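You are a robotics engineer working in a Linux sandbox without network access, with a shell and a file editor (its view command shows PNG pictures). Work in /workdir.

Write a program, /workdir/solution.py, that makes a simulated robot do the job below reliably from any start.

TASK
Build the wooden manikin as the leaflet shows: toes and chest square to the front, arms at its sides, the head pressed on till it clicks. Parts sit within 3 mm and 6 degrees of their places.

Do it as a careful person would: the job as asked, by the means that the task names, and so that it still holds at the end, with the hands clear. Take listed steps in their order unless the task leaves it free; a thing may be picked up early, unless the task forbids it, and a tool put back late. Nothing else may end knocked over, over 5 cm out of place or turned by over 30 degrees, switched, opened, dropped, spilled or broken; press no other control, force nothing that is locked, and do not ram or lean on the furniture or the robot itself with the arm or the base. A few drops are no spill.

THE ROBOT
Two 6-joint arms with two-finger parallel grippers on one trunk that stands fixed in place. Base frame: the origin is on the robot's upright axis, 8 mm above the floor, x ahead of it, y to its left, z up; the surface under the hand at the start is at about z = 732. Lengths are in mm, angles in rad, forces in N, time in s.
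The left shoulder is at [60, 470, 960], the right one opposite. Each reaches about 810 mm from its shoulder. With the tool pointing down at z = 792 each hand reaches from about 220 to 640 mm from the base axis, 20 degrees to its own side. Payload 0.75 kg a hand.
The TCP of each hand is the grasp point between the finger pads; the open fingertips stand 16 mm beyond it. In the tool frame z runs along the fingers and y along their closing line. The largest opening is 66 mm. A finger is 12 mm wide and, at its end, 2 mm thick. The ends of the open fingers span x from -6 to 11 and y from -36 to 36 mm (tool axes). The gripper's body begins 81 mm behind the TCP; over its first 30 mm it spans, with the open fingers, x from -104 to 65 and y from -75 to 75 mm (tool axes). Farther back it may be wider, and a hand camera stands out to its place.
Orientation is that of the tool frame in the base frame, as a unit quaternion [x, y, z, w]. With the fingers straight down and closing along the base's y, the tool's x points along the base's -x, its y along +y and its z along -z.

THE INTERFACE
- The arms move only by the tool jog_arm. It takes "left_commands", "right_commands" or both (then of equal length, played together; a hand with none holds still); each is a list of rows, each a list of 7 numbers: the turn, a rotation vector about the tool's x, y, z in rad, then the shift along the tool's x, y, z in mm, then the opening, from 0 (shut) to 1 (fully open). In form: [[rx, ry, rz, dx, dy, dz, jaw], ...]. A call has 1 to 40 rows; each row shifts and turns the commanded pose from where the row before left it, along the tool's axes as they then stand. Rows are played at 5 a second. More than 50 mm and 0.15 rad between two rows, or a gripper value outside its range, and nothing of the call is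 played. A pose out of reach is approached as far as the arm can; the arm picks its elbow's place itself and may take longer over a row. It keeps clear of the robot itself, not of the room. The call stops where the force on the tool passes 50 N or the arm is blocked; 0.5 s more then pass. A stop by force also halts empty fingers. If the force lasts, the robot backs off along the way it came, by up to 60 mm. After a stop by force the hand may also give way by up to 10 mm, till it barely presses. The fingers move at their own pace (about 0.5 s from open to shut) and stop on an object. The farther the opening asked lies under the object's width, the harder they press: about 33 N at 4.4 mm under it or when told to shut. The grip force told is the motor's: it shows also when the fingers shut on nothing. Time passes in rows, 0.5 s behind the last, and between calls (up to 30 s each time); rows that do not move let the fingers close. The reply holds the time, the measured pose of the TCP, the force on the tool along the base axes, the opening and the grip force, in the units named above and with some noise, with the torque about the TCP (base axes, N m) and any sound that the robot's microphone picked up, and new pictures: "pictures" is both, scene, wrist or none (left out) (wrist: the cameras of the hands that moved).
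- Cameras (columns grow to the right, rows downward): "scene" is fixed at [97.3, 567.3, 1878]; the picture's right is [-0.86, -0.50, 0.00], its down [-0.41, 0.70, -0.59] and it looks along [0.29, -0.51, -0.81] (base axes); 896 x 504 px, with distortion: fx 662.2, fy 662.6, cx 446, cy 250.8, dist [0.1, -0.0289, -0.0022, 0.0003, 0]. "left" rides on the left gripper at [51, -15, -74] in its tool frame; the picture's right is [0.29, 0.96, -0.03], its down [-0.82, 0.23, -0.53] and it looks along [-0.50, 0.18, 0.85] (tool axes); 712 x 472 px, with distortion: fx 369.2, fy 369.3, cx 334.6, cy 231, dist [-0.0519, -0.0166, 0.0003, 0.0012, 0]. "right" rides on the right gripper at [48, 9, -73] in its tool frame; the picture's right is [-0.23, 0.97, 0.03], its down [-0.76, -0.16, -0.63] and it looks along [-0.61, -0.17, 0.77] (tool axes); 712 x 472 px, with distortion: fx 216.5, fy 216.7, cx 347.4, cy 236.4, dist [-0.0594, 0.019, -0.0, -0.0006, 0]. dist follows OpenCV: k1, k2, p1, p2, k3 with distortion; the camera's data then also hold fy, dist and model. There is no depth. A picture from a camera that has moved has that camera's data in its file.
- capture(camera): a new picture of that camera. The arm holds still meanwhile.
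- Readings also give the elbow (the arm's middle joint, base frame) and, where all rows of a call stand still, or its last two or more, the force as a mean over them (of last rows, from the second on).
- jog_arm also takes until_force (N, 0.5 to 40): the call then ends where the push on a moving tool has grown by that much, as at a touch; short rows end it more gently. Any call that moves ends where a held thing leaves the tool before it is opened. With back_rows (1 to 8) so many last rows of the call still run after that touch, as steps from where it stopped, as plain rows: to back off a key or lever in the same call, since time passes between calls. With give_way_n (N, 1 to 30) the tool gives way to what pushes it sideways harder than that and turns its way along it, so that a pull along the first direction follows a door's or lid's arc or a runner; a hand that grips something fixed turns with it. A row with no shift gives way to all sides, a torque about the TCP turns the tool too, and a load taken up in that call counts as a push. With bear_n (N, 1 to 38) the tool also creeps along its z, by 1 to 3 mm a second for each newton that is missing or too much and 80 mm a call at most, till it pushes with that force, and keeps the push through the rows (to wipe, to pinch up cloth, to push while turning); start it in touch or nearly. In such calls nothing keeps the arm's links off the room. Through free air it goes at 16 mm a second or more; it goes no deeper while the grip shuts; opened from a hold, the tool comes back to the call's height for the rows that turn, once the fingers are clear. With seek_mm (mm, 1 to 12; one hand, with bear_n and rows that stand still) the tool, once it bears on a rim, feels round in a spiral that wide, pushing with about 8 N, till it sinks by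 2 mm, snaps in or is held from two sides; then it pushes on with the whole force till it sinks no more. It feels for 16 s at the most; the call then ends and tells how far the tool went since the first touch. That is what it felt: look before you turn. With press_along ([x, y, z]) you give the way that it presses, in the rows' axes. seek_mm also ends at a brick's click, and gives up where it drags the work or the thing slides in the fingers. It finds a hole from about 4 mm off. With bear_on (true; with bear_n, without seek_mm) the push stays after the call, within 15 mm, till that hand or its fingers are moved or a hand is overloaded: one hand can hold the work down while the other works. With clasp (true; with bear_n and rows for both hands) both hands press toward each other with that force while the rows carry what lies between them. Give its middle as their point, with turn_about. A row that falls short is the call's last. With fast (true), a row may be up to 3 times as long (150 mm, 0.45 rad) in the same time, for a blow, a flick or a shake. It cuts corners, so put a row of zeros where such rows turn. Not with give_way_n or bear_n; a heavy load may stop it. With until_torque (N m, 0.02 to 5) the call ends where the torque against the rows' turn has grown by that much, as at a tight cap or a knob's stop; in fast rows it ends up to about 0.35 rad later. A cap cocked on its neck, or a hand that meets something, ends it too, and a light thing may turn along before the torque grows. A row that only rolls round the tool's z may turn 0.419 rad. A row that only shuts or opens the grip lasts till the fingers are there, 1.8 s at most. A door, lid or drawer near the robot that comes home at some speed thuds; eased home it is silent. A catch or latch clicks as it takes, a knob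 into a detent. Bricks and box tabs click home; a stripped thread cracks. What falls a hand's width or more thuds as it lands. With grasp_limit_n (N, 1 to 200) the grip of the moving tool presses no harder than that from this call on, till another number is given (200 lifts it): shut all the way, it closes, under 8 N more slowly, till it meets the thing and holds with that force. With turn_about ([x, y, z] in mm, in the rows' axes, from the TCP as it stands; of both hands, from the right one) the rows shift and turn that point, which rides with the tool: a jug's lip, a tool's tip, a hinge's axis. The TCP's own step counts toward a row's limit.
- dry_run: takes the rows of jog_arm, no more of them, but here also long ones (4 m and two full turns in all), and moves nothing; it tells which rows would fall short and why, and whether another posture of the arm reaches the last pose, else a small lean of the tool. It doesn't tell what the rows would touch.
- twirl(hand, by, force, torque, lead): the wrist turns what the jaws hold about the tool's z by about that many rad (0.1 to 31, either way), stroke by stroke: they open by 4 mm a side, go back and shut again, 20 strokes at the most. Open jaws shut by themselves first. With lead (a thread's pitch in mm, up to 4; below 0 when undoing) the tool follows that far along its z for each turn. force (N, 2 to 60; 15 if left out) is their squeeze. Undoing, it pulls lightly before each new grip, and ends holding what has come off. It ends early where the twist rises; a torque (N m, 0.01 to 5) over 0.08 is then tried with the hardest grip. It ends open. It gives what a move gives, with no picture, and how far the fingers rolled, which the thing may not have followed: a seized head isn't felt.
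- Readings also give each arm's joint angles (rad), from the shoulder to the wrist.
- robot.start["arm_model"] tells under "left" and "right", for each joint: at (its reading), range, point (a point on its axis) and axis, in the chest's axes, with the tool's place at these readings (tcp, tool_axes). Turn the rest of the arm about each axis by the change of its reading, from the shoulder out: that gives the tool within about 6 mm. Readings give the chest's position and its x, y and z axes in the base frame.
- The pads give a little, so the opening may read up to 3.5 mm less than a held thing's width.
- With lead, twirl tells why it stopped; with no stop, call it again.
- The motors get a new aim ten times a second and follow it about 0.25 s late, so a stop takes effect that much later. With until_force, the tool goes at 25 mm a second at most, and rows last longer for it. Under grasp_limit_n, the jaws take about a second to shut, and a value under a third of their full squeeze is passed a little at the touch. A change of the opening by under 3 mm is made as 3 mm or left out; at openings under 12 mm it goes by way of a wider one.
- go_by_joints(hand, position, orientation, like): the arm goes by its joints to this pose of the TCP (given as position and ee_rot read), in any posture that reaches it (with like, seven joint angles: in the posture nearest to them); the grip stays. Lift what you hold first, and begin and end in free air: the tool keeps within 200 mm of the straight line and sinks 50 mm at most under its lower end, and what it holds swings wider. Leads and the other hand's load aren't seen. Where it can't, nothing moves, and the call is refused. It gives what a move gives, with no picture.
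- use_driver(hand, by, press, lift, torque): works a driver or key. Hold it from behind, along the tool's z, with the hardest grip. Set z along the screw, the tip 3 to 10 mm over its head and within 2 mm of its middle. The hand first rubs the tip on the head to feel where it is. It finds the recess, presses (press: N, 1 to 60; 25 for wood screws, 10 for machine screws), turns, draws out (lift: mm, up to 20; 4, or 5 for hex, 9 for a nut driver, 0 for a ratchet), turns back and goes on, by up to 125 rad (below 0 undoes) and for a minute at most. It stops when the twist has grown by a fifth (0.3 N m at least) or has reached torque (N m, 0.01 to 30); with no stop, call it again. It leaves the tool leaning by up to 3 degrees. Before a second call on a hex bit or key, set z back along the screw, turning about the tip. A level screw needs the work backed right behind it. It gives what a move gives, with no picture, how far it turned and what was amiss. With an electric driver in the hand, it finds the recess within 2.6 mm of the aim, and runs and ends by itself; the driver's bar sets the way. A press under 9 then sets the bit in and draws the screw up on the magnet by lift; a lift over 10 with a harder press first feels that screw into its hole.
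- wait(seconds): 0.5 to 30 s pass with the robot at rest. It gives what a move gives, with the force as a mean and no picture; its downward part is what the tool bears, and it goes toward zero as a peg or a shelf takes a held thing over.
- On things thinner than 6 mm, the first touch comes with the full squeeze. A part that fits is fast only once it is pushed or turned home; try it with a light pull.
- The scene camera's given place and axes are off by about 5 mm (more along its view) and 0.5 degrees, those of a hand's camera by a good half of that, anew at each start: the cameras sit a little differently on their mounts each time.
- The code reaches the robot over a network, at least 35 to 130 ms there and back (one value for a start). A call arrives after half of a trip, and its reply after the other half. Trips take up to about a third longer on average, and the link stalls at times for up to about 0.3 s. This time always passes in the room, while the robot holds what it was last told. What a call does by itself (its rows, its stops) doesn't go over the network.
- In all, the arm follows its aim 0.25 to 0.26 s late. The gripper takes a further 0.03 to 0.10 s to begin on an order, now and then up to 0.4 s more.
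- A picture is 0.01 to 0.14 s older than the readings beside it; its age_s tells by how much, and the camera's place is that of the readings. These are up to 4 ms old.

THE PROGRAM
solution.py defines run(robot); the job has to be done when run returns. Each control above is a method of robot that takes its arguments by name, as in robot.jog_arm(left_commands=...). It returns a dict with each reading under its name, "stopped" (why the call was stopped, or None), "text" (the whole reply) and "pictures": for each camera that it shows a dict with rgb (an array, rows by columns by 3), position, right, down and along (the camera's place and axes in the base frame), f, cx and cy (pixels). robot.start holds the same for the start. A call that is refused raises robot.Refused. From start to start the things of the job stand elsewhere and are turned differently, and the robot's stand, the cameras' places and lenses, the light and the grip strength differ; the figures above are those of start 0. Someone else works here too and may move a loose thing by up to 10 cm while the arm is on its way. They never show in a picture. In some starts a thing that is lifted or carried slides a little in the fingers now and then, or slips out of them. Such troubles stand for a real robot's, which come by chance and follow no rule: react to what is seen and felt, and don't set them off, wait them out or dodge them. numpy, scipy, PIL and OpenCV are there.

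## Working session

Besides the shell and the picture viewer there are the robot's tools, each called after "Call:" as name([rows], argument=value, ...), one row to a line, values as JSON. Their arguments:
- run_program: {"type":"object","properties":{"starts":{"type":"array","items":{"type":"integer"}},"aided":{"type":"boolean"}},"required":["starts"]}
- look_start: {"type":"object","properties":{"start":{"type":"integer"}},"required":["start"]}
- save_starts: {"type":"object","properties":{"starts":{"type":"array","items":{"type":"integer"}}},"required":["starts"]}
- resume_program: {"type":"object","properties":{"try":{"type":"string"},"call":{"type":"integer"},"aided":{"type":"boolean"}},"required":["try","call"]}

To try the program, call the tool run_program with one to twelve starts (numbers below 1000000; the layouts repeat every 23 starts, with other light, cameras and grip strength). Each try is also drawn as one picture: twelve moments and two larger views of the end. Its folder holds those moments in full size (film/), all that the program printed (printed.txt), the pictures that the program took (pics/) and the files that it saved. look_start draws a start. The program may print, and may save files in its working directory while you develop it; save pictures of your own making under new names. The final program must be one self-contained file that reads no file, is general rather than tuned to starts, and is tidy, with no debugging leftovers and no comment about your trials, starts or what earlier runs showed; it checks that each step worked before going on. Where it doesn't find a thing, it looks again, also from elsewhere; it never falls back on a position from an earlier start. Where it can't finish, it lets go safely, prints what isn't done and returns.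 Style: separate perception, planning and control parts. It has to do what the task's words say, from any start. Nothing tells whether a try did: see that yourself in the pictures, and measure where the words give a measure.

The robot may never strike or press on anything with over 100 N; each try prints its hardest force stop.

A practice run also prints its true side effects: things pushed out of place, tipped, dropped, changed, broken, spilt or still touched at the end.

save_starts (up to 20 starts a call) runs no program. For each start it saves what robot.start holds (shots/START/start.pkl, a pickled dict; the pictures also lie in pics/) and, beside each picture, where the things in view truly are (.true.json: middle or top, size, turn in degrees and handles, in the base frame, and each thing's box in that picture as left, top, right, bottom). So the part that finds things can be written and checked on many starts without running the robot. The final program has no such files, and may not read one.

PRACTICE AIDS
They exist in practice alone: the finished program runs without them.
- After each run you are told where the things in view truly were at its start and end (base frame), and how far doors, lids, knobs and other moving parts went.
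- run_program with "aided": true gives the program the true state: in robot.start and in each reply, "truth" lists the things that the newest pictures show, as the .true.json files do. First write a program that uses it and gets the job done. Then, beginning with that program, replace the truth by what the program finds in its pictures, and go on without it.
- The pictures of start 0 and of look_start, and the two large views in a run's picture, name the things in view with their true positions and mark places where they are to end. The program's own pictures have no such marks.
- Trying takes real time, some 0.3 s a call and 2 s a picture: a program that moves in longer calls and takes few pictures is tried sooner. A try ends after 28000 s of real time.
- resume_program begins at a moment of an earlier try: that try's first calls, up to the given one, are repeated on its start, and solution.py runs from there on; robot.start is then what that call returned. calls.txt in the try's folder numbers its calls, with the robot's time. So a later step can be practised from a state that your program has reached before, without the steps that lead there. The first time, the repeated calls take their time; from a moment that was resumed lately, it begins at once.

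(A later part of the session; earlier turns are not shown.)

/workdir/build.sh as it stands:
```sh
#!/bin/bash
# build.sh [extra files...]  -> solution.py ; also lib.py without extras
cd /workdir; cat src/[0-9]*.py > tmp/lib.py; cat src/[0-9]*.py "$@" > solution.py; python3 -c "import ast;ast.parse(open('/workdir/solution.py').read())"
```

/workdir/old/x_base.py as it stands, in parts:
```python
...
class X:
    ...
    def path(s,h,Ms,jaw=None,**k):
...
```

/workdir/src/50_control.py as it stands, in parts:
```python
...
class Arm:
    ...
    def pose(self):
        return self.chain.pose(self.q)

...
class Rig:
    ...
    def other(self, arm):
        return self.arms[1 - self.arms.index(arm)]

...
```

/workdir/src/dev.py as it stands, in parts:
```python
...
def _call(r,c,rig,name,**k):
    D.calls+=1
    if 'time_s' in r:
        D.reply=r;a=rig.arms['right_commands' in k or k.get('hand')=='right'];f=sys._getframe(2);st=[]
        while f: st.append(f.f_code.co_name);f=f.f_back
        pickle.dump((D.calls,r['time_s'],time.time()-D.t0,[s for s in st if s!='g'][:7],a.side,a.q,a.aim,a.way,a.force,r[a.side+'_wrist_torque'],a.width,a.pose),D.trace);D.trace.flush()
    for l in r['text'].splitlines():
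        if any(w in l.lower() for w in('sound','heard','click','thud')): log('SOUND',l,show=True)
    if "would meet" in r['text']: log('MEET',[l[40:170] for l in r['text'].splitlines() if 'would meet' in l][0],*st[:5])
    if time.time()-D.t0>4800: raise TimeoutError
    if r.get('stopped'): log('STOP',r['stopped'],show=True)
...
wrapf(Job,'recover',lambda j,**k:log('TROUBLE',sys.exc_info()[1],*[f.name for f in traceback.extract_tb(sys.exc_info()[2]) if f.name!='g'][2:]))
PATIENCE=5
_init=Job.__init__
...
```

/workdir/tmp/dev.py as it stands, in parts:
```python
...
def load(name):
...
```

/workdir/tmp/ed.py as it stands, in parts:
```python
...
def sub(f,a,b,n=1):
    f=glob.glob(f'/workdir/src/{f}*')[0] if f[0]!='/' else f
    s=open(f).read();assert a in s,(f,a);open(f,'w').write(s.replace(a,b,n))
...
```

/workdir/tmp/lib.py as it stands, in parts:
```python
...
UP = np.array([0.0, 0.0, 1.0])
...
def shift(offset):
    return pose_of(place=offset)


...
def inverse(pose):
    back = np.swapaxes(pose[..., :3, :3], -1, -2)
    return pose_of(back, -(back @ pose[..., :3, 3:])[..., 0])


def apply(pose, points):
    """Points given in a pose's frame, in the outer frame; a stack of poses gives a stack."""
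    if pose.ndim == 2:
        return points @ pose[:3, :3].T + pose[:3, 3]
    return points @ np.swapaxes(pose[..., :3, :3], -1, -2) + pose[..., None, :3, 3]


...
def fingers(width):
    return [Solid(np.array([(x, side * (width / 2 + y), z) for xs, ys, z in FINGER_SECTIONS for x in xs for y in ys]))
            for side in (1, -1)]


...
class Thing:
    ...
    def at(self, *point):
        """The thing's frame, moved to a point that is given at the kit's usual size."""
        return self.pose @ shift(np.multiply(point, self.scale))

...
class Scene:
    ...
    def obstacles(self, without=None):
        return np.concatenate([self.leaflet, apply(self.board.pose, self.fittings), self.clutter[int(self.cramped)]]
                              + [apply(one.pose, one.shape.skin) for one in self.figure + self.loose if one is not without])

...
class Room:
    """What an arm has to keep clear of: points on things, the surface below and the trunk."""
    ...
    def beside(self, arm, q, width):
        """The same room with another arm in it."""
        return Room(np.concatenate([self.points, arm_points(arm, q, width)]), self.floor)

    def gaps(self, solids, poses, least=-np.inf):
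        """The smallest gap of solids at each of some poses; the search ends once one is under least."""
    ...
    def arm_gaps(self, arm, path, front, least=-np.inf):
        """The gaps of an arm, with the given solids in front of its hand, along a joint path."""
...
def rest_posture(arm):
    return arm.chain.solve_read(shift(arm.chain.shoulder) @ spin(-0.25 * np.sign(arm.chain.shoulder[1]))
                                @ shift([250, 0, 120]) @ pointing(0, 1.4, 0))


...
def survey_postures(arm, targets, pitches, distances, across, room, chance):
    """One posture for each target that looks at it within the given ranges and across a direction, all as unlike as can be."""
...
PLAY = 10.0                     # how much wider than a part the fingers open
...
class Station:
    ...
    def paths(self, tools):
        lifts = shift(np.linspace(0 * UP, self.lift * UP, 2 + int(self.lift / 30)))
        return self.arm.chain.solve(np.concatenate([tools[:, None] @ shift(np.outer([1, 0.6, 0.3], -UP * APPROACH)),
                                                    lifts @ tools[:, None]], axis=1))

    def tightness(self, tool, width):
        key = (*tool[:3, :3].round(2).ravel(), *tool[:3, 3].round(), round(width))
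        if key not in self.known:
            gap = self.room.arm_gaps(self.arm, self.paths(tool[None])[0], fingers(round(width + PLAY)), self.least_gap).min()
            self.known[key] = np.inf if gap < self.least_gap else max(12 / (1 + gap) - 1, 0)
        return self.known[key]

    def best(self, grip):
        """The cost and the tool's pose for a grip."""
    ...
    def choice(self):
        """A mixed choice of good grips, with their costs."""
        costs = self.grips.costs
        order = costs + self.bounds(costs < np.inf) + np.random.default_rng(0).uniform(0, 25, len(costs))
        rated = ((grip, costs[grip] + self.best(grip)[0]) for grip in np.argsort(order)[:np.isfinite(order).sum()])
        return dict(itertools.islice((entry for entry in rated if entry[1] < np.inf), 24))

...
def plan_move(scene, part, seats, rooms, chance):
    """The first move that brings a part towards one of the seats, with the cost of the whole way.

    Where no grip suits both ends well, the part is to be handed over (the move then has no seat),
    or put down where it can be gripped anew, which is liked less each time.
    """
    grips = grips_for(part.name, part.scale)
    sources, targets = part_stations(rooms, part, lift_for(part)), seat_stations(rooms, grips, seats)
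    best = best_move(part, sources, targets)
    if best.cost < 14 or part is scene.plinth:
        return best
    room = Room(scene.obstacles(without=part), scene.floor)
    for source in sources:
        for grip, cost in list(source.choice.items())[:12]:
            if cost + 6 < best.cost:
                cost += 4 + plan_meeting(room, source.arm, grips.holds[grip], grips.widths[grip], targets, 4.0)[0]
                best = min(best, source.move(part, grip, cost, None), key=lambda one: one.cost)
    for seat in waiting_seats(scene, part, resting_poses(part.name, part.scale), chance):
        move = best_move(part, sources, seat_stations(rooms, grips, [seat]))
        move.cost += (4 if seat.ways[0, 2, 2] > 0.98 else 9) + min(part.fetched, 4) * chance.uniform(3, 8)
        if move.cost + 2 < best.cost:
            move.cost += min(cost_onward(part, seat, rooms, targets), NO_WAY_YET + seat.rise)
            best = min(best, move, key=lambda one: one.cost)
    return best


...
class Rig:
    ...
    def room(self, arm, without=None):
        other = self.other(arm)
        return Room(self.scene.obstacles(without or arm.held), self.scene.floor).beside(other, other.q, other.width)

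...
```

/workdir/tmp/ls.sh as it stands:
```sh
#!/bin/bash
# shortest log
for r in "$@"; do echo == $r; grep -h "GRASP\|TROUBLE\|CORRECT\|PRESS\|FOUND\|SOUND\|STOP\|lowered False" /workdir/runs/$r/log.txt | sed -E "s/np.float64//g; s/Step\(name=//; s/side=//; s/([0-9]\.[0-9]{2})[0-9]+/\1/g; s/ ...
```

```bash
cd /workdir/tmp; cat ed.py; cat s10.py; cp lib.py lib_old.py; python3 - <<'E'
from ed import *
sub('42','''            gap = self.room.arm_gaps(self.arm, self.paths(tool[None])[0], fingers(round(width + PLAY)), self.least_gap).min()
''','''            gap = self.room.arm_gaps(self.arm, self.paths(tool[None])[0], fingers(round(width + PLAY)), self.least_gap).min()
            if gap > self.least_gap and self.seat and self.seat.owner.name == "chest":
                past_shoulder = shift(np.outer(np.arange(0, 22, 3), UP)) @ tool
                gap = min(gap, 2 * self.room.gaps(fingers(int(width)), past_shoulder).min() - 0.6)
''')
E
cd ..; ./build.sh src/dev.py; grep -h "GRASP arm.*Step\|GRASP arm.*None" runs/05[2-9]*/log.txt runs/060*/log.txt | cut -c1-150 | head -70
```

```text
import glob
def sub(f,a,b,n=1):
    f=glob.glob(f'/workdir/src/{f}*')[0] if f[0]!='/' else f
    s=open(f).read();assert a in s,(f,a);open(f,'w').write(s.replace(a,b,n))
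def between(f,a,b,new):
    f=glob.glob(f'/workdir/src/{f}*')[0] if f[0]!='/' else f
    s=open(f).read();i=s.index(a);j=s.index(b,i) if b else len(s);open(f,'w').write(s[:i]+new+s[j:])
from dev import *
j=pk(sys.argv[1],sys.argv[2]);sc=j.scene;rig=j.rig
for a in rig.arms: a.q=rest_posture(a);a.width=66
seats=open_seats(sc);t=time.time()
for p in [p for p in sc.loose if p.name==seats[0].step.name]:
  for sc.cramped in (False,True):
    m=plan_move(sc,p,seats,rig.rooms(p),rig.chance)
    print(sc.cramped,p.middle.round(),m.arm.side,round(m.cost,1),round(m.width),apply(m.hold,np.array([4,0,8.])).round(),(p.pose@m.hold)[:3,2],m.seat and (m.seat.step or np.round(m.seat.point)),[(len(s.choice),round(min(s.choice.values(),default=0))) for s in part_stations(rig.rooms(p),p,25.)],round(time.time()-t))
    if m.cost<np.inf: break
1436 GRASP arm right cost 2.3 w12.5 at [422. -95. 965.] dir [ 0.    0.35 -0.94] -> Step(name='arm', side=1)
1482 GRASP arm left cost 3.8 w12.4 at [432. -37. 965.] dir [ 0.12 -0.63 -0.77] -> Step(name='arm', side=-1)
1529 GRASP arm right cost 1.1 w12.5 at [419. -93. 965.] dir [ 0.1   0.32 -0.94] -> Step(name='arm', side=1)
1572 GRASP arm left cost 4.2 w12.5 at [435. -36. 965.] dir [-0.23 -0.73 -0.64] -> Step(name='arm', side=-1)
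1613 GRASP arm right cost 1.2 w12.5 at [419. -93. 966.] dir [ 0.1   0.33 -0.94] -> Step(name='arm', side=1)
1660 GRASP arm left cost 4.3 w12.5 at [437. -36. 966.] dir [-0.26 -0.75 -0.64] -> Step(name='arm', side=-1)
1436 GRASP arm right cost 2.3 w12.5 at [422. -95. 965.] dir [ 0.    0.35 -0.94] -> Step(name='arm', side=1)
1472 GRASP arm left cost 3.8 w12.4 at [432. -36. 965.] dir [ 0.12 -0.63 -0.77] -> Step(name='arm', side=-1)
1507 GRASP arm right cost 1.4 w12.5 at [417. -93. 965.] dir [ 0.09  0.36 -0.93] -> Step(name='arm', side=1)
1546 GRASP arm left cost 4.5 w12.5 at [435. -36. 966.] dir [-0.19 -0.73 -0.65] -> Step(name='arm', side=-1)
1583 GRASP arm right cost 1.4 w12.5 at [419. -92. 966.] dir [ 0.04  0.34 -0.94] -> Step(name='arm', side=1)
1618 GRASP arm left cost 4.5 w12.5 at [435. -34. 965.] dir [-0.3  -0.77 -0.56] -> Step(name='arm', side=-1)
 909 GRASP arm left cost 4.7 w11.8 at [491. 176. 856.] dir [ 0.74  0.22 -0.64] -> Step(name='arm', side=1)
1007 GRASP arm right cost 1.9 w11.9 at [ 503. -208.  856.] dir [-0.05  0.5  -0.87] -> Step(name='arm', side=-1)
 722 GRASP arm left cost 13.2 w15.8 at [603. 168. 874.] dir [-0.03 -0.51 -0.86] -> Step(name='arm', side=1)
 788 GRASP arm right cost 14.3 w15.8 at [ 568. -256.  875.] dir [ 0.01  0.64 -0.77] -> None
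 820 GRASP arm left cost 4.6 w13.1 at [ 405.  -76. 1134.] dir [ 0.6  -0.55 -0.58] -> Step(name='arm', side=-1)
 636 GRASP arm left cost 7.3 w14.5 at [532. 179. 871.] dir [-0.01 -0.19 -0.98] -> Step(name='arm', side=-1)
 699 GRASP arm right cost 9.6 w14.5 at [ 490. -208.  872.] dir [-0.02 -0.35 -0.94] -> Step(name='arm', side=1)
 684 GRASP arm left cost 14.2 w10.9 at [633. 116. 881.] dir [ 0.22 -0.92 -0.33] -> None
 716 GRASP arm right cost 1.5 w12.4 at [ 415.   54. 1123.] dir [-0.1   0.92 -0.37] -> Step(name='arm', side=-1)
1327 GRASP arm right cost 16.8 w11.0 at [ 603. -286.  880.] dir [ 0.44  0.44 -0.78] -> Step(name='arm', side=1)
 610 GRASP arm left cost 13.2 w11.2 at [529.  79. 874.] dir [ 0.02 -0.87 -0.49] -> None
 642 GRASP arm right cost 1.0 w12.6 at [ 336.  -74. 1187.] dir [ 0.26  0.61 -0.75] -> Step(name='arm', side=1)
 701 GRASP arm right cost 2.1 w12.6 at [ 509. -330.  875.] dir [-0.01  0.33 -0.94] -> Step(name='arm', side=-1)
 858 GRASP arm left cost 11.4 w15.3 at [561. 147. 871.] dir [-0.02 -0.34 -0.94] -> Step(name='arm', side=-1)
 928 GRASP arm right cost 8.6 w15.3 at [ 510. -262.  872.] dir [-0.01 -0.16 -0.99] -> Step(name='arm', side=1)
1394 GRASP arm left cost 1.6 w12.7 at [366.   0. 972.] dir [-0.02 -0.5  -0.87] -> Step(name='arm', side=1)
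 638 GRASP arm left cost 15.4 w15.3 at [583. 165. 876.] dir [ 0.29 -0.72 -0.63] -> None
 674 GRASP arm right cost 4.1 w11.2 at [ 354.  -79. 1118.] dir [ 0.44  0.55 -0.71] -> Step(name='arm', side=-1)
 732 GRASP arm right cost 9.0 w15.3 at [ 514. -241.  876.] dir [-0.02 -0.18 -0.98] -> Step(name='arm', side=1)
 770 GRASP arm left cost 15.5 w14.7 at [568.  93. 863.] dir [ 0.28 -0.58 -0.77] -> None
 806 GRASP arm right cost 5.6 w10.7 at [ 389.   49. 1137.] dir [ 0.53  0.55 -0.65] -> Step(name='arm', side=1)
 868 GRASP arm right cost 1.3 w12.2 at [ 515. -298.  863.] dir [ 0.02  0.35 -0.94] -> Step(name='arm', side=-1)
 641 GRASP arm left cost 8.4 w14.2 at [540. 208. 868.] dir [ 0.02 -0.36 -0.93] -> Step(name='arm', side=-1)
 811 GRASP arm left cost 21.4 w10.4 at [376.  70. 760.] dir [ 0.    0.05 -1.  ] -> None
 841 GRASP arm right cost 8.4 w14.2 at [ 327. -116. 1159.] dir [ 0.37  0.58 -0.73] -> Step(name='arm', side=1)
1073 GRASP arm left cost 2.0 w11.7 at [355.  13. 961.] dir [ 0.17 -0.48 -0.86] -> Step(name='arm', side=1)
 780 GRASP arm left cost 14.4 w15.1 at [548. 136. 865.] dir [-0.05 -0.5  -0.86] -> None
 816 GRASP arm right cost 5.3 w11.0 at [ 306. -111. 1140.] dir [-0.51  0.45 -0.73] -> Step(name='arm', side=1)
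 873 GRASP arm right cost 6.7 w15.1 at [ 488. -265.  866.] dir [-0.01 -0.18 -0.98] -> Step(name='arm', side=-1)
1119 GRASP arm left cost 5.6 w12.0 at [374. -20. 964.] dir [-0.26 -0.91 -0.33] -> Step(name='arm', side=-1)
 707 GRASP arm left cost 12.2 w11.0 at [600. 209. 876.] dir [ 0.2  -0.84 -0.5 ] -> None
 740 GRASP arm right cost 1.3 w12.6 at [ 334.  -71. 1190.] dir [ 0.26  0.71 -0.65] -> Step(name='arm', side=1)
 909 GRASP arm right cost 15.2 w11.1 at [372. -62. 763.] dir [-0.14  0.13 -0.98] -> None
 938 GRASP arm left cost 1.9 w12.6 at [ 371.    2. 1102.] dir [-0.19 -0.73 -0.66] -> Step(name='arm', side=-1)
1282 GRASP arm right cost 1.6 w12.6 at [443. -36. 977.] dir [ 0.08  0.64 -0.77] -> Step(name='arm', side=1)
 795 GRASP arm right cost 6.3 w11.4 at [554.  60. 866.] dir [ 0.25  0.73 -0.64] -> Step(name='arm', side=1)
 882 GRASP arm right cost 2.8 w11.5 at [ 502. -311.  867.] dir [ 0.01  0.18 -0.98] -> Step(name='arm', side=-1)
1118 GRASP arm left cost 2.5 w11.5 at [350. -85. 958.] dir [ 0.38 -0.52 -0.77] -> Step(name='arm', side=-1)
 622 GRASP arm left cost 15.7 w15.1 at [644. 126. 865.] dir [ 0.31 -0.81 -0.49] -> None
 655 GRASP arm right cost 3.4 w12.4 at [ 371.  -43. 1146.] dir [ 0.38  0.54 -0.75] -> Step(name='arm', side=1)
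 891 GRASP arm right cost 10.2 w15.1 at [ 557. -271.  866.] dir [-0.07 -0.16 -0.98] -> Step(name='arm', side=-1)
1261 GRASP arm right cost 1.3 w12.5 at [420. -92. 965.] dir [ 0.02  0.35 -0.94] -> Step(name='arm', side=1)
1292 GRASP arm left cost 3.6 w12.5 at [434. -35. 965.] dir [-0.04 -0.76 -0.64] -> Step(name='arm', side=-1)
```

```bash
cd /workdir/tmp; nproc; for r in 056_start247 056_start271 057_start251 060_start249 060_start250 060_start252 060_start253; do c=$(grep -A1 "PLACED chest" ../runs/$r/log.txt | tail -1 | awk '{print $1}'); c=$(awk -v c=$c '$2=="CHECKPOINT" && $1>=c {print $1; exit}' ../runs/$r/log.txt); echo "$r ck$c"; done | xargs -P 3 -L1 sh -c 'python3 s10.py $0 $1 2>&1 | sed "s/^/$0 /"'
```

```text
2
057_start251 False [540. 208. 868.] left 9.7 14 [ 0.  0. 11.] [-0.    0.16 -0.99] Step(name='arm', side=1) [(24, 4), (0, 0)] 3
057_start251 False [ 535. -173.  868.] right 4.2 12 [15. -0. -3.] [-0.02  0.63 -0.78] Step(name='arm', side=-1) [(0, 0), (24, 2)] 4
060_start249 False [548. 136. 865.] left 14.4 15 [2. 0. 5.] [-0.05 -0.5  -0.86] None [(24, 5), (2, 9)] 17
060_start249 False [ 488. -265.  866.] right 2.4 13 [ 12.   0. -10.] [ 0.03  0.34 -0.94] Step(name='arm', side=1) [(0, 0), (24, 1)] 18
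056_start247 False [ 514. -241.  876.] right 2.9 13 [15.  0. -3.] [ 0.05  0.49 -0.87] Step(name='arm', side=-1) [(0, 0), (24, 1)] 3
056_start247 False [583. 165. 876.] left 15.4 15 [-3. -2. 10.] [ 0.29 -0.72 -0.63] None [(24, 6), (0, 0)] 24
056_start271 False [568.  93. 863.] left 15.3 15 [-3. -1. 10.] [ 0.12 -0.63 -0.77] None [(24, 6), (15, 7)] 24
056_start271 False [ 515. -298.  863.] right 2.5 12 [ 12.   0. -10.] [ 0.02  0.35 -0.94] Step(name='arm', side=-1) [(0, 0), (24, 1)] 24
060_start252 False [554.  60. 866.] right 7.6 12 [16.  0. -4.] [ 0.06  0.87 -0.5 ] Step(name='arm', side=1) [(24, 6), (24, 5)] 3
060_start252 False [ 502. -311.  867.] right 3.0 12 [ 11.   0. -10.] [ 0.02  0.35 -0.94] Step(name='arm', side=1) [(0, 0), (24, 1)] 4
060_start253 False [644. 126. 865.] left 15.3 15 [-3. -2. 10.] [ 0.28 -0.72 -0.64] None [(24, 7), (0, 0)] 7
060_start253 False [ 557. -271.  866.] right 3.0 13 [ 12.   0. -10.] [ 0.05  0.33 -0.94] Step(name='arm', side=1) [(0, 0), (24, 1)] 7
060_start250 False [600. 209. 876.] left 12.6 11 [ 19.   1. -60.] [ 0.2  -0.84 -0.5 ] None [(24, 5), (0, 0)] 11
060_start250 False [ 561. -196.  877.] right 3.6 13 [16. -0. -4.] [ 0.02  0.64 -0.76] Step(name='arm', side=1) [(0, 0), (24, 2)] 11
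```

```bash
cd /workdir/tmp; cat > e62.py <<'E'
from dev import *
for run in ['060_start249','060_start250','060_start252','060_start253','056_start247','056_start271','057_start251']:
    ck=sorted(glob.glob(f'../runs/{run}/ck*.pkl'),key=lambda f:int(os.path.basename(f)[2:-4]))[-1]
    j=pickle.load(open(ck,'rb'));sc=j.scene;rig=j.rig
    for a in rig.arms: a.q=rest_posture(a);a.width=66
    room=Room(sc.obstacles(),sc.floor);sh=[p.middle for p in sc.figure if p.name=='arm']
    for a in rig.arms:
        own=room.beside(rig.other(a),rig.other(a).q,66)
        Q=survey_postures(a,3*sh,(0.4,1.6),(50,85),sc.plinth.pose[:3,1],own,rig.chance)
        print(run,a.side,len(Q),[apply(inverse(sc.plinth.at(0,0,214)),(a.chain.pose(q)@a.mount)[:3,3]).round().astype(int).tolist() for q in Q])
E
python3 e62.py
```

```text
060_start249 left 6 [[78, -46, 153], [116, -61, 106], [125, -41, 114], [-178, -45, 62], [-156, -53, 24], [-176, 14, 10]]
060_start249 right 4 [[122, 38, 108], [46, 30, 152], [-92, 71, 138], [114, -54, 100]]
060_start250 left 4 [[-163, -2, 77], [80, -72, 143], [-172, 3, 40], [-193, 21, 37]]
060_start250 right 3 [[177, -60, 62], [162, 49, 99], [123, -20, 128]]
060_start252 left 3 [[-167, 14, 66], [-174, 58, 28], [-23, 0, 166]]
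060_start252 right 6 [[115, 36, 126], [92, -69, 127], [57, -59, 145], [-75, -51, 146], [-117, -43, 92], [-73, 43, 141]]
060_start253 left 5 [[-62, -82, 127], [-58, -81, 130], [-180, -34, 47], [-179, 78, 52], [-170, 18, 95]]
060_start253 right 4 [[90, -65, 125], [-97, -61, 144], [136, -39, 108], [117, -67, 136]]
056_start247 left 6 [[-114, 57, 90], [-114, 49, 99], [-114, 51, 138], [167, 68, 41], [93, 65, 132], [153, 40, 67]]
056_start247 right 3 [[-155, -59, 80], [-156, -7, 58], [-97, -52, 112]]
056_start271 left 3 [[-99, 36, 146], [-134, -23, 128], [-35, 67, 146]]
056_start271 right 6 [[-100, -45, 126], [-125, 12, 136], [-111, -9, 136], [160, -58, 73], [144, -47, 66], [84, 23, 155]]
057_start251 left 3 [[151, 25, 86], [84, 23, 140], [154, -39, 9]]
057_start251 right 6 [[-142, 54, 94], [-155, 40, 68], [77, 60, 144], [73, 31, 152], [94, 60, 126], [-119, 34, 103]]
```

```bash
cd /workdir/tmp; cat lt.sh; ./lt.sh 060_start250 060_start252 060_start249 | cut -c1-220
```

```text
#!/bin/bash
# only the unusual lines
/workdir/tmp/ls.sh "$@" | grep -v " push\|FOUND\|PRESS\|snap\|c[0-9]\.[0-9] w[0-9.]* -> '" | cut -c1-105
== 060_start250
 276 TROUBLE the right arm finds no free way fetch deliver put thread measure_held watch rest go find_rou
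 587 G chest right c10.4 w28.8 -> 'chest', 0)
 594 TROUBLE the chest is not seen where it should be fetch grasp reach require_seen
 651 G chest right c14.0 w32.9 -> 'chest', 0)
 707 G arm left c12.2 w11.0 -> None
 800 G arm right c19.0 w12.6 -> ((70.21), (-84.32), 10.0)
 852 TROUBLE the arm is not seen where it should be fetch deliver locate_on_seat require_seen
 909 G arm right c15.2 w11.1 -> None
 995 G head right c18.4 w26.3 -> None
1154 CORRECT arm 1 h0.3 a0.7 turn5.8 tilt3.8 
1214 CORRECT chest 0 h-0.6 a0.4 turn-3.1 tilt0.2 
1282 CORRECT arm 1 h0.4 a0.8 turn5.4 tilt3.8 
1351 CORRECT arm -1 h0.2 a0.7 turn-2.9 tilt3.9 
== 060_start252
 180 G plinth right c0.1 w25.4 -> [ -15.12 -102.33 10. ]
 501 G hip right c20.2 w3.3 -> 'hip', 0)
 627 G chest right c11.7 w22.1 -> None
 646 STOP stopped in row 4 (right hand): the held thing left the tool; the commanded pose is now the meas
 646 TROUBLE the right arm stopped in row 4 (right hand): the held thing left the tool; the commanded pos
 707 G chest right c13.9 w33.8 -> None
 838 lowered False h13.1 a1.1 turn-0.0 tilt0.5 [ 0.2 -4.4 10.5]
1095 CORRECT arm 1 h0.2 a0.5 turn-9.8 tilt4.0 
1115 CORRECT arm -1 h-0.1 a0.6 turn22.6 tilt4.2 
== 060_start249
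 180 G plinth right c0.8 w27.6 -> [-31.52 -88.33 10. ]
 294 CORRECT shin -1 h0.5 a0.4 turn-4.1 tilt0.0 
 533 G hip left c13.0 w33.4 -> 'hip', 0)
 609 lowered False h15.8 a1.8 turn-2.1 tilt2.6 [-3.4 9.2 3.6]
 780 G arm left c14.4 w15.1 -> None
 920 lowered False h4.0 a0.8 turn-0.1 tilt0.4 [4.2 7.5 2.9]
 935 G head right c19.9 w26.4 -> ((190.34), (-24.22), 10.0)
1119 CORRECT arm -1 h0.2 a0.6 turn-3.8 tilt4.3 
1191 CORRECT chest 0 h-0.5 a2.3 turn-3.4 tilt0.6 
```

```bash
cd /workdir; awk '$1>=735 && $1<=860' runs/060_start250/log.txt | cut -c1-200; awk '$1>=262 && $1<=290' runs/060_start250/log.txt | cut -c1-200; awk '$1>=585 && $1<=596' runs/060_start250/log.txt | cut -c1-200
```

```text
 740   fit 493 locate_held lrr arm s0.68 n338 r[-2.9 -1.5  7.9] d[-1.4 -0.4 -0.4]
 740 GRASP arm right cost 1.3 w12.6 at [ 334.  -71. 1190.] dir [ 0.26  0.71 -0.65] -> Step(name='arm', side=1)
 747   fit 494 reach rr arm s0.65 n306 r[0.2 0.2 0.4] d[-0.4 -2.5  0.8]
 751   fit 495 reach rrr arm s0.67 n447 r[ 0.4 -0.1  0.2] d[ 0.  -0.2 -0.2]
 759  closed 11.60 err [-0.62 -0.48 -0.85]
 759 CHECKPOINT 1399.80 1658s cpu 146s
 761   fit 496 has_slipped r arm s0.75 n124 r[-0.5 -0.1  0.1] d[-0.3  1.  -0.1]
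 773   fit 497 locate_held rll arm s0.66 n370 r[-0.9 -0.2 -0. ] d[-0.3  2.2 -0.8]
 773   fit 498 locate_on_seat rll plinth s0.84 n281 r[0.  0.  0.4] d[ 0.1 -0.1 -0.1]
 773   fit 499 locate_on_seat rll arm s0.66 n373 r[0.  0.1 0.4] d[-0.   0.6 -0.1] chest s0.57 n339 r[-0.6 -0.5 -0.8] d[-0.2 -1.1 -0.1]
 773  measured h27.2 a3.4 turn-0.2 tilt1.0 rise 16.98
 777  aimed h20.5 a0.2 turn0.0 tilt0.3
 782  lowered True h4.3 a0.2 turn0.1 tilt0.0 [0.4 0.5 2.8]
 784   fit 500 has_slipped r arm s0.58 n123 r[-0.6  0.   0.3] d[-0.2 -0.   0.1]
 785  lowered True h0.1 a0.7 turn-0.2 tilt0.1 [1.4 1.  1.3]
 797   fit 501 locate_on_seat rll plinth s0.89 n251 r[ 0.   0.  -0.1] d[-0.2 -0.1  0. ]
 797   fit 502 locate_on_seat rll arm s0.57 n544 r[ 0.  -0.2 -0.6] d[0.2 0.2 0.4] chest s0.60 n337 r[0.1 0.3 1.1] d[-0.4 -0.3  0.2]
 797 PLACED arm 1 h0.5 a1.3 turn-0.6 tilt3.9 1728s 
 797 CHECKPOINT 1463.20 1728s cpu 147s
 800 GRASP arm right cost 19.0 w12.6 at [ 561. -196.  877.] dir [ 0.02  0.77 -0.64] -> (np.float64(70.21855371873615), np.float64(-84.32206961576576), 10.0)
 807   fit 503 reach rr arm s0.74 n368 r[0.  0.1 0.5] d[-0.8  0.4  0.6]
 811   fit 504 reach rrr arm s0.71 n506 r[ 0.1  0.  -0.2] d[ 0.5 -0.3 -0.1]
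 816  closed 11.60 err [ 0.58  0.01 -0.96]
 823   fit 505 has_slipped r arm s0.66 n73 r[ 0.   0.7 -1.1] d[ 0.  -0.1 -0.1]
 834   fit 506 locate_held rll arm s0.63 n342 r[ 0.4 -0.5 -0.8] d[ 0.6 -0.4 -0.3]
 834   fit 507 locate_on_seat rll arm s0.63 n340 r[ 0. -0. -0.] d[ 0.2 -0.  -0.1]
 834  measured h23.0 a1.0 turn-0.6 tilt1.0 rise 0.00
 838  aimed h4.0 a0.5 turn-0.1 tilt0.4
 840  lowered True h0.5 a1.3 turn0.2 tilt0.2 [1.2 1.9 2.8]
 852   fit 508 locate_on_seat rll arm s0.30 n526 r[-2.  -1.5 -1.1] d[-0.8 -0.2 -1.4]
 852 TROUBLE the arm is not seen where it should be fetch deliver locate_on_seat require_seen
 263  closed 15.50 err [ 0.72 -0.53  0.11]
 266   fit 279 has_slipped l shin s0.74 n95 r[-0.2  0.9  0.2] d[ 0.2 -0.5 -0.1]
 276 TROUBLE the right arm finds no free way fetch deliver put thread measure_held watch rest go find_route
 283   fit 280 has_slipped l shin s0.76 n94 r[0.2 0.7 0.9] d[-0.9 -0.6 -0.2]
 587 GRASP chest right cost 10.4 w28.8 at [ 614. -179.  780.] dir [ 0.02  0.77 -0.64] -> Step(name='chest', side=0)
 594   fit 325 reach rr chest s0.08 n357 r[-1.2 -0.2 -0.7] d[ 3.8 -0.4 -0.8]
 594 TROUBLE the chest is not seen where it should be fetch grasp reach require_seen
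```

```bash
cd /workdir/tmp; python3 - <<'E'
from ed import *
sub('42','for grip, cost in list(source.choice.items())[:12]:','for grip, cost in source.choice.items():')
sub('dev','D.t0>4800','D.t0>6500')
sub('dev','PATIENCE=5','PATIENCE=7')
E
cd ..; ./build.sh src/dev.py; cd tmp; python3 s10.py 060_start250 ck797; rm -rf ../old/src_060; cp -r ../src ../old/src_060; df -h /workdir | tail -1
```

```text
False [ 561. -196.  877.] right 15.2 15 [-1. -0.  5.] [-0.08  0.33 -0.94] None [(0, 0), (24, 2)] 20
/dev/vda        252G   12G   70G  15% /
```

Call:
run_program(starts=[277,280,284,290])

```text
start 277: the program ran to its end; ended at 2465 s after 1316 calls; force stops 0; side effects: none; picture: runs/061_start277/film.png
truly, at the start (base frame, mm): manikin plinth middle [384.0, -97.0, 815.0], turned 15.0 degrees; manikin shin middle [473.0, 130.0, 769.0], turned -47.0 degrees; manikin thigh middle [611.0, -51.0, 770.0], turned 177.0 degrees; manikin shin middle [651.0, -255.0, 769.0], turned 41.0 degrees; manikin thigh middle [543.0, -220.0, 770.0], turned 155.0 degrees; hip block middle [502.0, -105.0, 795.0], turned -15.0 degrees; waist ball middle [507.0, -251.0, 748.0], turned 93.0 degrees; chest block middle [368.0, 220.0, 754.0], turned 156.0 degrees; manikin arm middle [589.0, 182.0, 808.0], turned -85.0 degrees; manikin arm middle [598.0, -218.0, 808.0], turned -85.0 degrees; manikin head middle [560.0, -153.0, 751.0], turned -38.0 degrees; manikin board middle [513.0, -37.0, 799.0], turned -86.0 degrees
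truly, at the end (base frame, mm): manikin plinth middle [404.0, -60.0, 815.0], turned 15.0 degrees; manikin shin middle [419.0, -69.0, 787.0], turned 15.0 degrees; manikin thigh middle [392.0, -64.0, 844.0], turned 124.0 degrees; manikin shin middle [395.0, -74.0, 787.0], turned 16.0 degrees; manikin thigh middle [416.0, -57.0, 844.0], turned 105.0 degrees; hip block middle [404.0, -60.0, 928.0], turned 15.0 degrees; waist ball middle [403.0, -60.0, 914.0], turned 100.0 degrees; chest block middle [404.0, -61.0, 946.0], turned 15.0 degrees; manikin arm middle [371.0, -69.0, 906.0], turned -167.0 degrees; manikin arm middle [436.0, -52.0, 906.0], turned 15.0 degrees; manikin head middle [404.0, -60.0, 993.0], turned -90.0 degrees; folded teal t-shirt middle [614.0, 439.0, 780.0]; folded teal t-shirt middle [613.0, 433.0, 760.0]
 401 INSPECTED True shin+ 0.3, shin- 0.7 
1050 SOUND heard: snap
1316 INSPECTED True arm+ -1.0, arm- -2.6, chest 0.6, shin+ -0.1, shin- 0.6 
done: the manikin is built and its head has clicked
1316 END 3604s

start 280: the program ran to its end; ended at 2012 s after 1083 calls; force stops 0; side effects: none; picture: runs/061_start280/film.png
truly, at the start (base frame, mm): manikin plinth middle [322.0, -105.0, 820.0], turned -32.0 degrees; manikin shin middle [416.0, 73.0, 774.0], turned -133.0 degrees; manikin thigh middle [337.0, 152.0, 775.0], turned -2.0 degrees; manikin shin middle [607.0, -329.0, 763.0], turned -2.0 degrees; manikin thigh middle [467.0, -322.0, 775.0], turned 95.0 degrees; hip block middle [563.0, 50.0, 800.0], turned -101.0 degrees; waist ball middle [355.0, -299.0, 753.0], turned -165.0 degrees; chest block middle [559.0, -160.0, 770.0], turned 97.0 degrees; manikin arm middle [527.0, 137.0, 814.0], turned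 -87.0 degrees; manikin arm middle [527.0, -268.0, 814.0], turned -87.0 degrees; manikin head middle [497.0, -202.0, 768.0], turned -111.0 degrees; manikin board middle [446.0, -83.0, 804.0], turned -87.0 degrees
truly, at the end (base frame, mm): manikin plinth middle [359.0, -104.0, 820.0], turned -32.0 degrees; manikin shin middle [364.0, -121.0, 792.0], turned -31.0 degrees; manikin thigh middle [349.0, -98.0, 850.0], turned -66.0 degrees; manikin shin middle [342.0, -108.0, 792.0], turned -32.0 degrees; manikin thigh middle [370.0, -111.0, 850.0], turned -39.0 degrees; hip block middle [359.0, -104.0, 935.0], turned -32.0 degrees; waist ball middle [359.0, -104.0, 920.0], turned -29.0 degrees; chest block middle [359.0, -104.0, 952.0], turned -31.0 degrees; manikin arm middle [388.0, -122.0, 912.0], turned -34.0 degrees; manikin arm middle [330.0, -86.0, 912.0], turned 149.0 degrees; manikin head middle [359.0, -104.0, 999.0], turned 99.0 degrees; folded teal t-shirt middle [592.0, 380.0, 785.0]; folded teal t-shirt middle [592.0, 374.0, 765.0]; teal t-shirt middle [608.0, -504.0, 771.0], its own corners (two of the hem, then the upper outer ends) [[548.0, -507.0, 740.0], [601.0, -502.0, 740.0], [642.0, -605.0, 740.0], [558.0, -426.0, 740.0]], the middle of its top edge [693.0, -514.0, 742.0], 19% lying open
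 377 INSPECTED True shin+ 1.6, shin- -0.7 
 951 SOUND heard: snap
1083 INSPECTED True arm+ -2.1, arm- 0.6, chest 0.8, shin+ 1.3, shin- -0.7 
done: the manikin is built and its head has clicked
1083 END 2819s

start 284: the program ran to its end; ended at 1595 s after 862 calls; force stops 0; side effects: none; picture: runs/061_start284/film.png
truly, at the start (base frame, mm): manikin plinth middle [321.0, -92.0, 827.0], turned 113.0 degrees; manikin shin middle [459.0, 12.0, 781.0], turned 140.0 degrees; manikin thigh middle [424.0, 117.0, 782.0], turned 155.0 degrees; manikin shin middle [491.0, -83.0, 781.0], turned 93.0 degrees; manikin thigh middle [475.0, -279.0, 782.0], turned -125.0 degrees; hip block middle [350.0, 120.0, 807.0], turned 7.0 degrees; waist ball middle [272.0, 57.0, 761.0], turned -59.0 degrees; chest block middle [398.0, 201.0, 777.0], turned 83.0 degrees; manikin arm middle [463.0, 173.0, 821.0], turned -89.0 degrees; manikin arm middle [447.0, -227.0, 821.0], turned -89.0 degrees; manikin head middle [429.0, -177.0, 764.0], turned 120.0 degrees; manikin board middle [374.0, -41.0, 812.0], turned -89.0 degrees; manikin leaflet middle [688.0, -136.0, 876.0], turned -97.0 degrees
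truly, at the end (base frame, mm): manikin plinth middle [321.0, -92.0, 827.0], turned 113.0 degrees; manikin shin middle [327.0, -77.0, 799.0], turned 114.0 degrees; manikin thigh middle [316.0, -82.0, 857.0], turned 68.0 degrees; manikin shin middle [336.0, -99.0, 799.0], turned 112.0 degrees; manikin thigh middle [325.0, -104.0, 857.0], turned -95.0 degrees; hip block middle [321.0, -92.0, 940.0], turned -66.0 degrees; waist ball middle [321.0, -93.0, 926.0], turned -19.0 degrees; chest block middle [321.0, -93.0, 958.0], turned 113.0 degrees; manikin arm middle [307.0, -62.0, 918.0], turned 114.0 degrees; manikin arm middle [334.0, -123.0, 918.0], turned -65.0 degrees; manikin head middle [321.0, -92.0, 1004.0], turned -19.0 degrees; teal t-shirt middle [496.0, -486.0, 779.0], its own corners (two of the hem, then the upper outer ends) [[436.0, -484.0, 748.0], [490.0, -483.0, 748.0], [524.0, -589.0, 748.0], [452.0, -405.0, 748.0]], the middle of its top edge [580.0, -501.0, 750.0], 19% lying open; shirt basket middle [493.0, -497.0, 771.0], turned -94.0 degrees; folded teal t-shirt middle [596.0, 392.0, 793.0]; folded teal t-shirt middle [598.0, 386.0, 773.0]; folded teal t-shirt middle [601.0, 394.0, 753.0]
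 328 INSPECTED True shin+ 0.7, shin- -0.1 
 797 SOUND heard: snap
 862 INSPECTED True arm+ 0.7, arm- 2.3, chest -0.6, shin+ 1.0, shin- -1.0 
done: the manikin is built and its head has clicked
 862 END 2259s

start 290: the program ran to its end; ended at 2470 s after 1325 calls; force stops 0; side effects: none; picture: runs/061_start290/film.png
truly, at the start (base frame, mm): manikin plinth middle [320.0, 32.0, 831.0], turned 84.0 degrees; manikin shin middle [530.0, -86.0, 787.0], turned 159.0 degrees; manikin thigh middle [561.0, 45.0, 788.0], turned 44.0 degrees; manikin shin middle [597.0, -209.0, 787.0], turned -95.0 degrees; manikin thigh middle [593.0, -20.0, 788.0], turned -49.0 degrees; hip block middle [343.0, -160.0, 813.0], turned 154.0 degrees; waist ball middle [479.0, -275.0, 766.0], turned 69.0 degrees; chest block middle [314.0, -269.0, 762.0], turned -53.0 degrees; manikin arm middle [563.0, 153.0, 827.0], turned -89.0 degrees; manikin arm middle [549.0, -247.0, 827.0], turned -89.0 degrees; manikin head middle [554.0, -152.0, 770.0], turned -55.0 degrees; manikin board middle [475.0, -62.0, 818.0], turned -89.0 degrees
truly, at the end (base frame, mm): manikin plinth middle [388.0, -33.0, 833.0], turned 83.0 degrees; manikin shin middle [401.0, -23.0, 805.0], turned 81.0 degrees; manikin thigh middle [390.0, -21.0, 863.0], turned -38.0 degrees; manikin shin middle [398.0, -47.0, 805.0], turned 82.0 degrees; manikin thigh middle [387.0, -46.0, 863.0], turned -14.0 degrees; hip block middle [388.0, -34.0, 946.0], turned -97.0 degrees; waist ball middle [388.0, -34.0, 932.0], turned -173.0 degrees; chest block middle [388.0, -34.0, 964.0], turned 83.0 degrees; manikin arm middle [384.0, -67.0, 924.0], turned -95.0 degrees; manikin arm middle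 [392.0, 0.0, 924.0], turned 82.0 degrees; manikin head middle [388.0, -34.0, 1010.0], turned -117.0 degrees; teal t-shirt middle [628.0, -463.0, 785.0], its own corners (two of the hem, then the upper outer ends) [[568.0, -465.0, 754.0], [621.0, -460.0, 754.0], [661.0, -564.0, 754.0], [579.0, -384.0, 754.0]], the middle of its top edge [713.0, -473.0, 756.0], 19% lying open
 486 INSPECTED True shin+ -0.8, shin- -0.6 
1118 SOUND heard: snap
1325 INSPECTED True arm+ -2.4, arm- 1.9, chest -0.4, shin+ -1.0, shin- -0.2 
done: the manikin is built and its head has clicked
1325 END 3559s
```

```bash
cd /workdir/tmp; cp ../solution.py ../old/sol_061.py; ./lt.sh 061_start277 061_start280 061_start284 061_start290 | cut -c1-220
```

```text
== 061_start277
 180 G plinth right c0.7 w27.3 -> [ 13.21 -108.12 10. ]
 296 G shin left c10.8 w16.6 -> 'shin', 1)
 372 lowered False h4.6 a1.4 turn0.4 tilt0.5 [-1.3 -0.5 11.2]
 537 G hip right c17.0 w41.7 -> 'hip', 0)
 653 G chest left c10.5 w35.9 -> 'chest', 0)
 707 CORRECT chest 0 h-0.4 a0.8 turn-2.7 tilt0.3 
 750 G arm left c12.5 w10.9 -> None
 850 G arm right c13.6 w12.4 -> None
 940 G head right c20.7 w26.0 -> ((159.07), (-32.36), 10.0)
1124 CORRECT chest 0 h-0.3 a1.0 turn-3.7 tilt0.2 
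1210 CORRECT arm -1 h0.3 a0.5 turn-2.9 tilt3.7 
1233 CORRECT arm 1 h0.2 a0.8 turn9.0 tilt4.0 
== 061_start280
 180 G plinth right c0.0 w27.5 -> [ 17.08 -85.8 10. ]
 512 G hip right c17.3 w3.5 -> 'hip', 0)
 693 G arm left c12.8 w15.0 -> None
 851 G head right c14.3 w26.2 -> None
1016 CORRECT arm -1 h0.1 a0.5 turn-9.9 tilt4.0 
== 061_start284
 741 G head right c16.9 w26.3 -> 'head', 0)
== 061_start290
 182 G plinth left c1.0 w27.2 -> [ -61.14 -116.68 10. ]
 240 G plinth left c1.7 w27.2 -> [-31.58 -85.53 10. ]
 358 G shin right c10.5 w16.6 -> ((143.50), (-16.91), 10.0)
 735 G chest right c16.0 w34.9 -> None
 809 lowered False h60.7 a0.7 turn-0.3 tilt0.3 [-4.9 5.1 0.9]
 856 G arm left c13.3 w10.8 -> None
 950 G arm right c12.6 w14.9 -> 'arm', 1)
1008 G head right c17.7 w25.9 -> ((161.60), (-21.23), 10.0)
1180 CORRECT arm -1 h0.3 a0.5 turn5.0 tilt3.9 
1243 CORRECT chest 0 h-0.3 a0.7 turn-3.0 tilt0.1 
```

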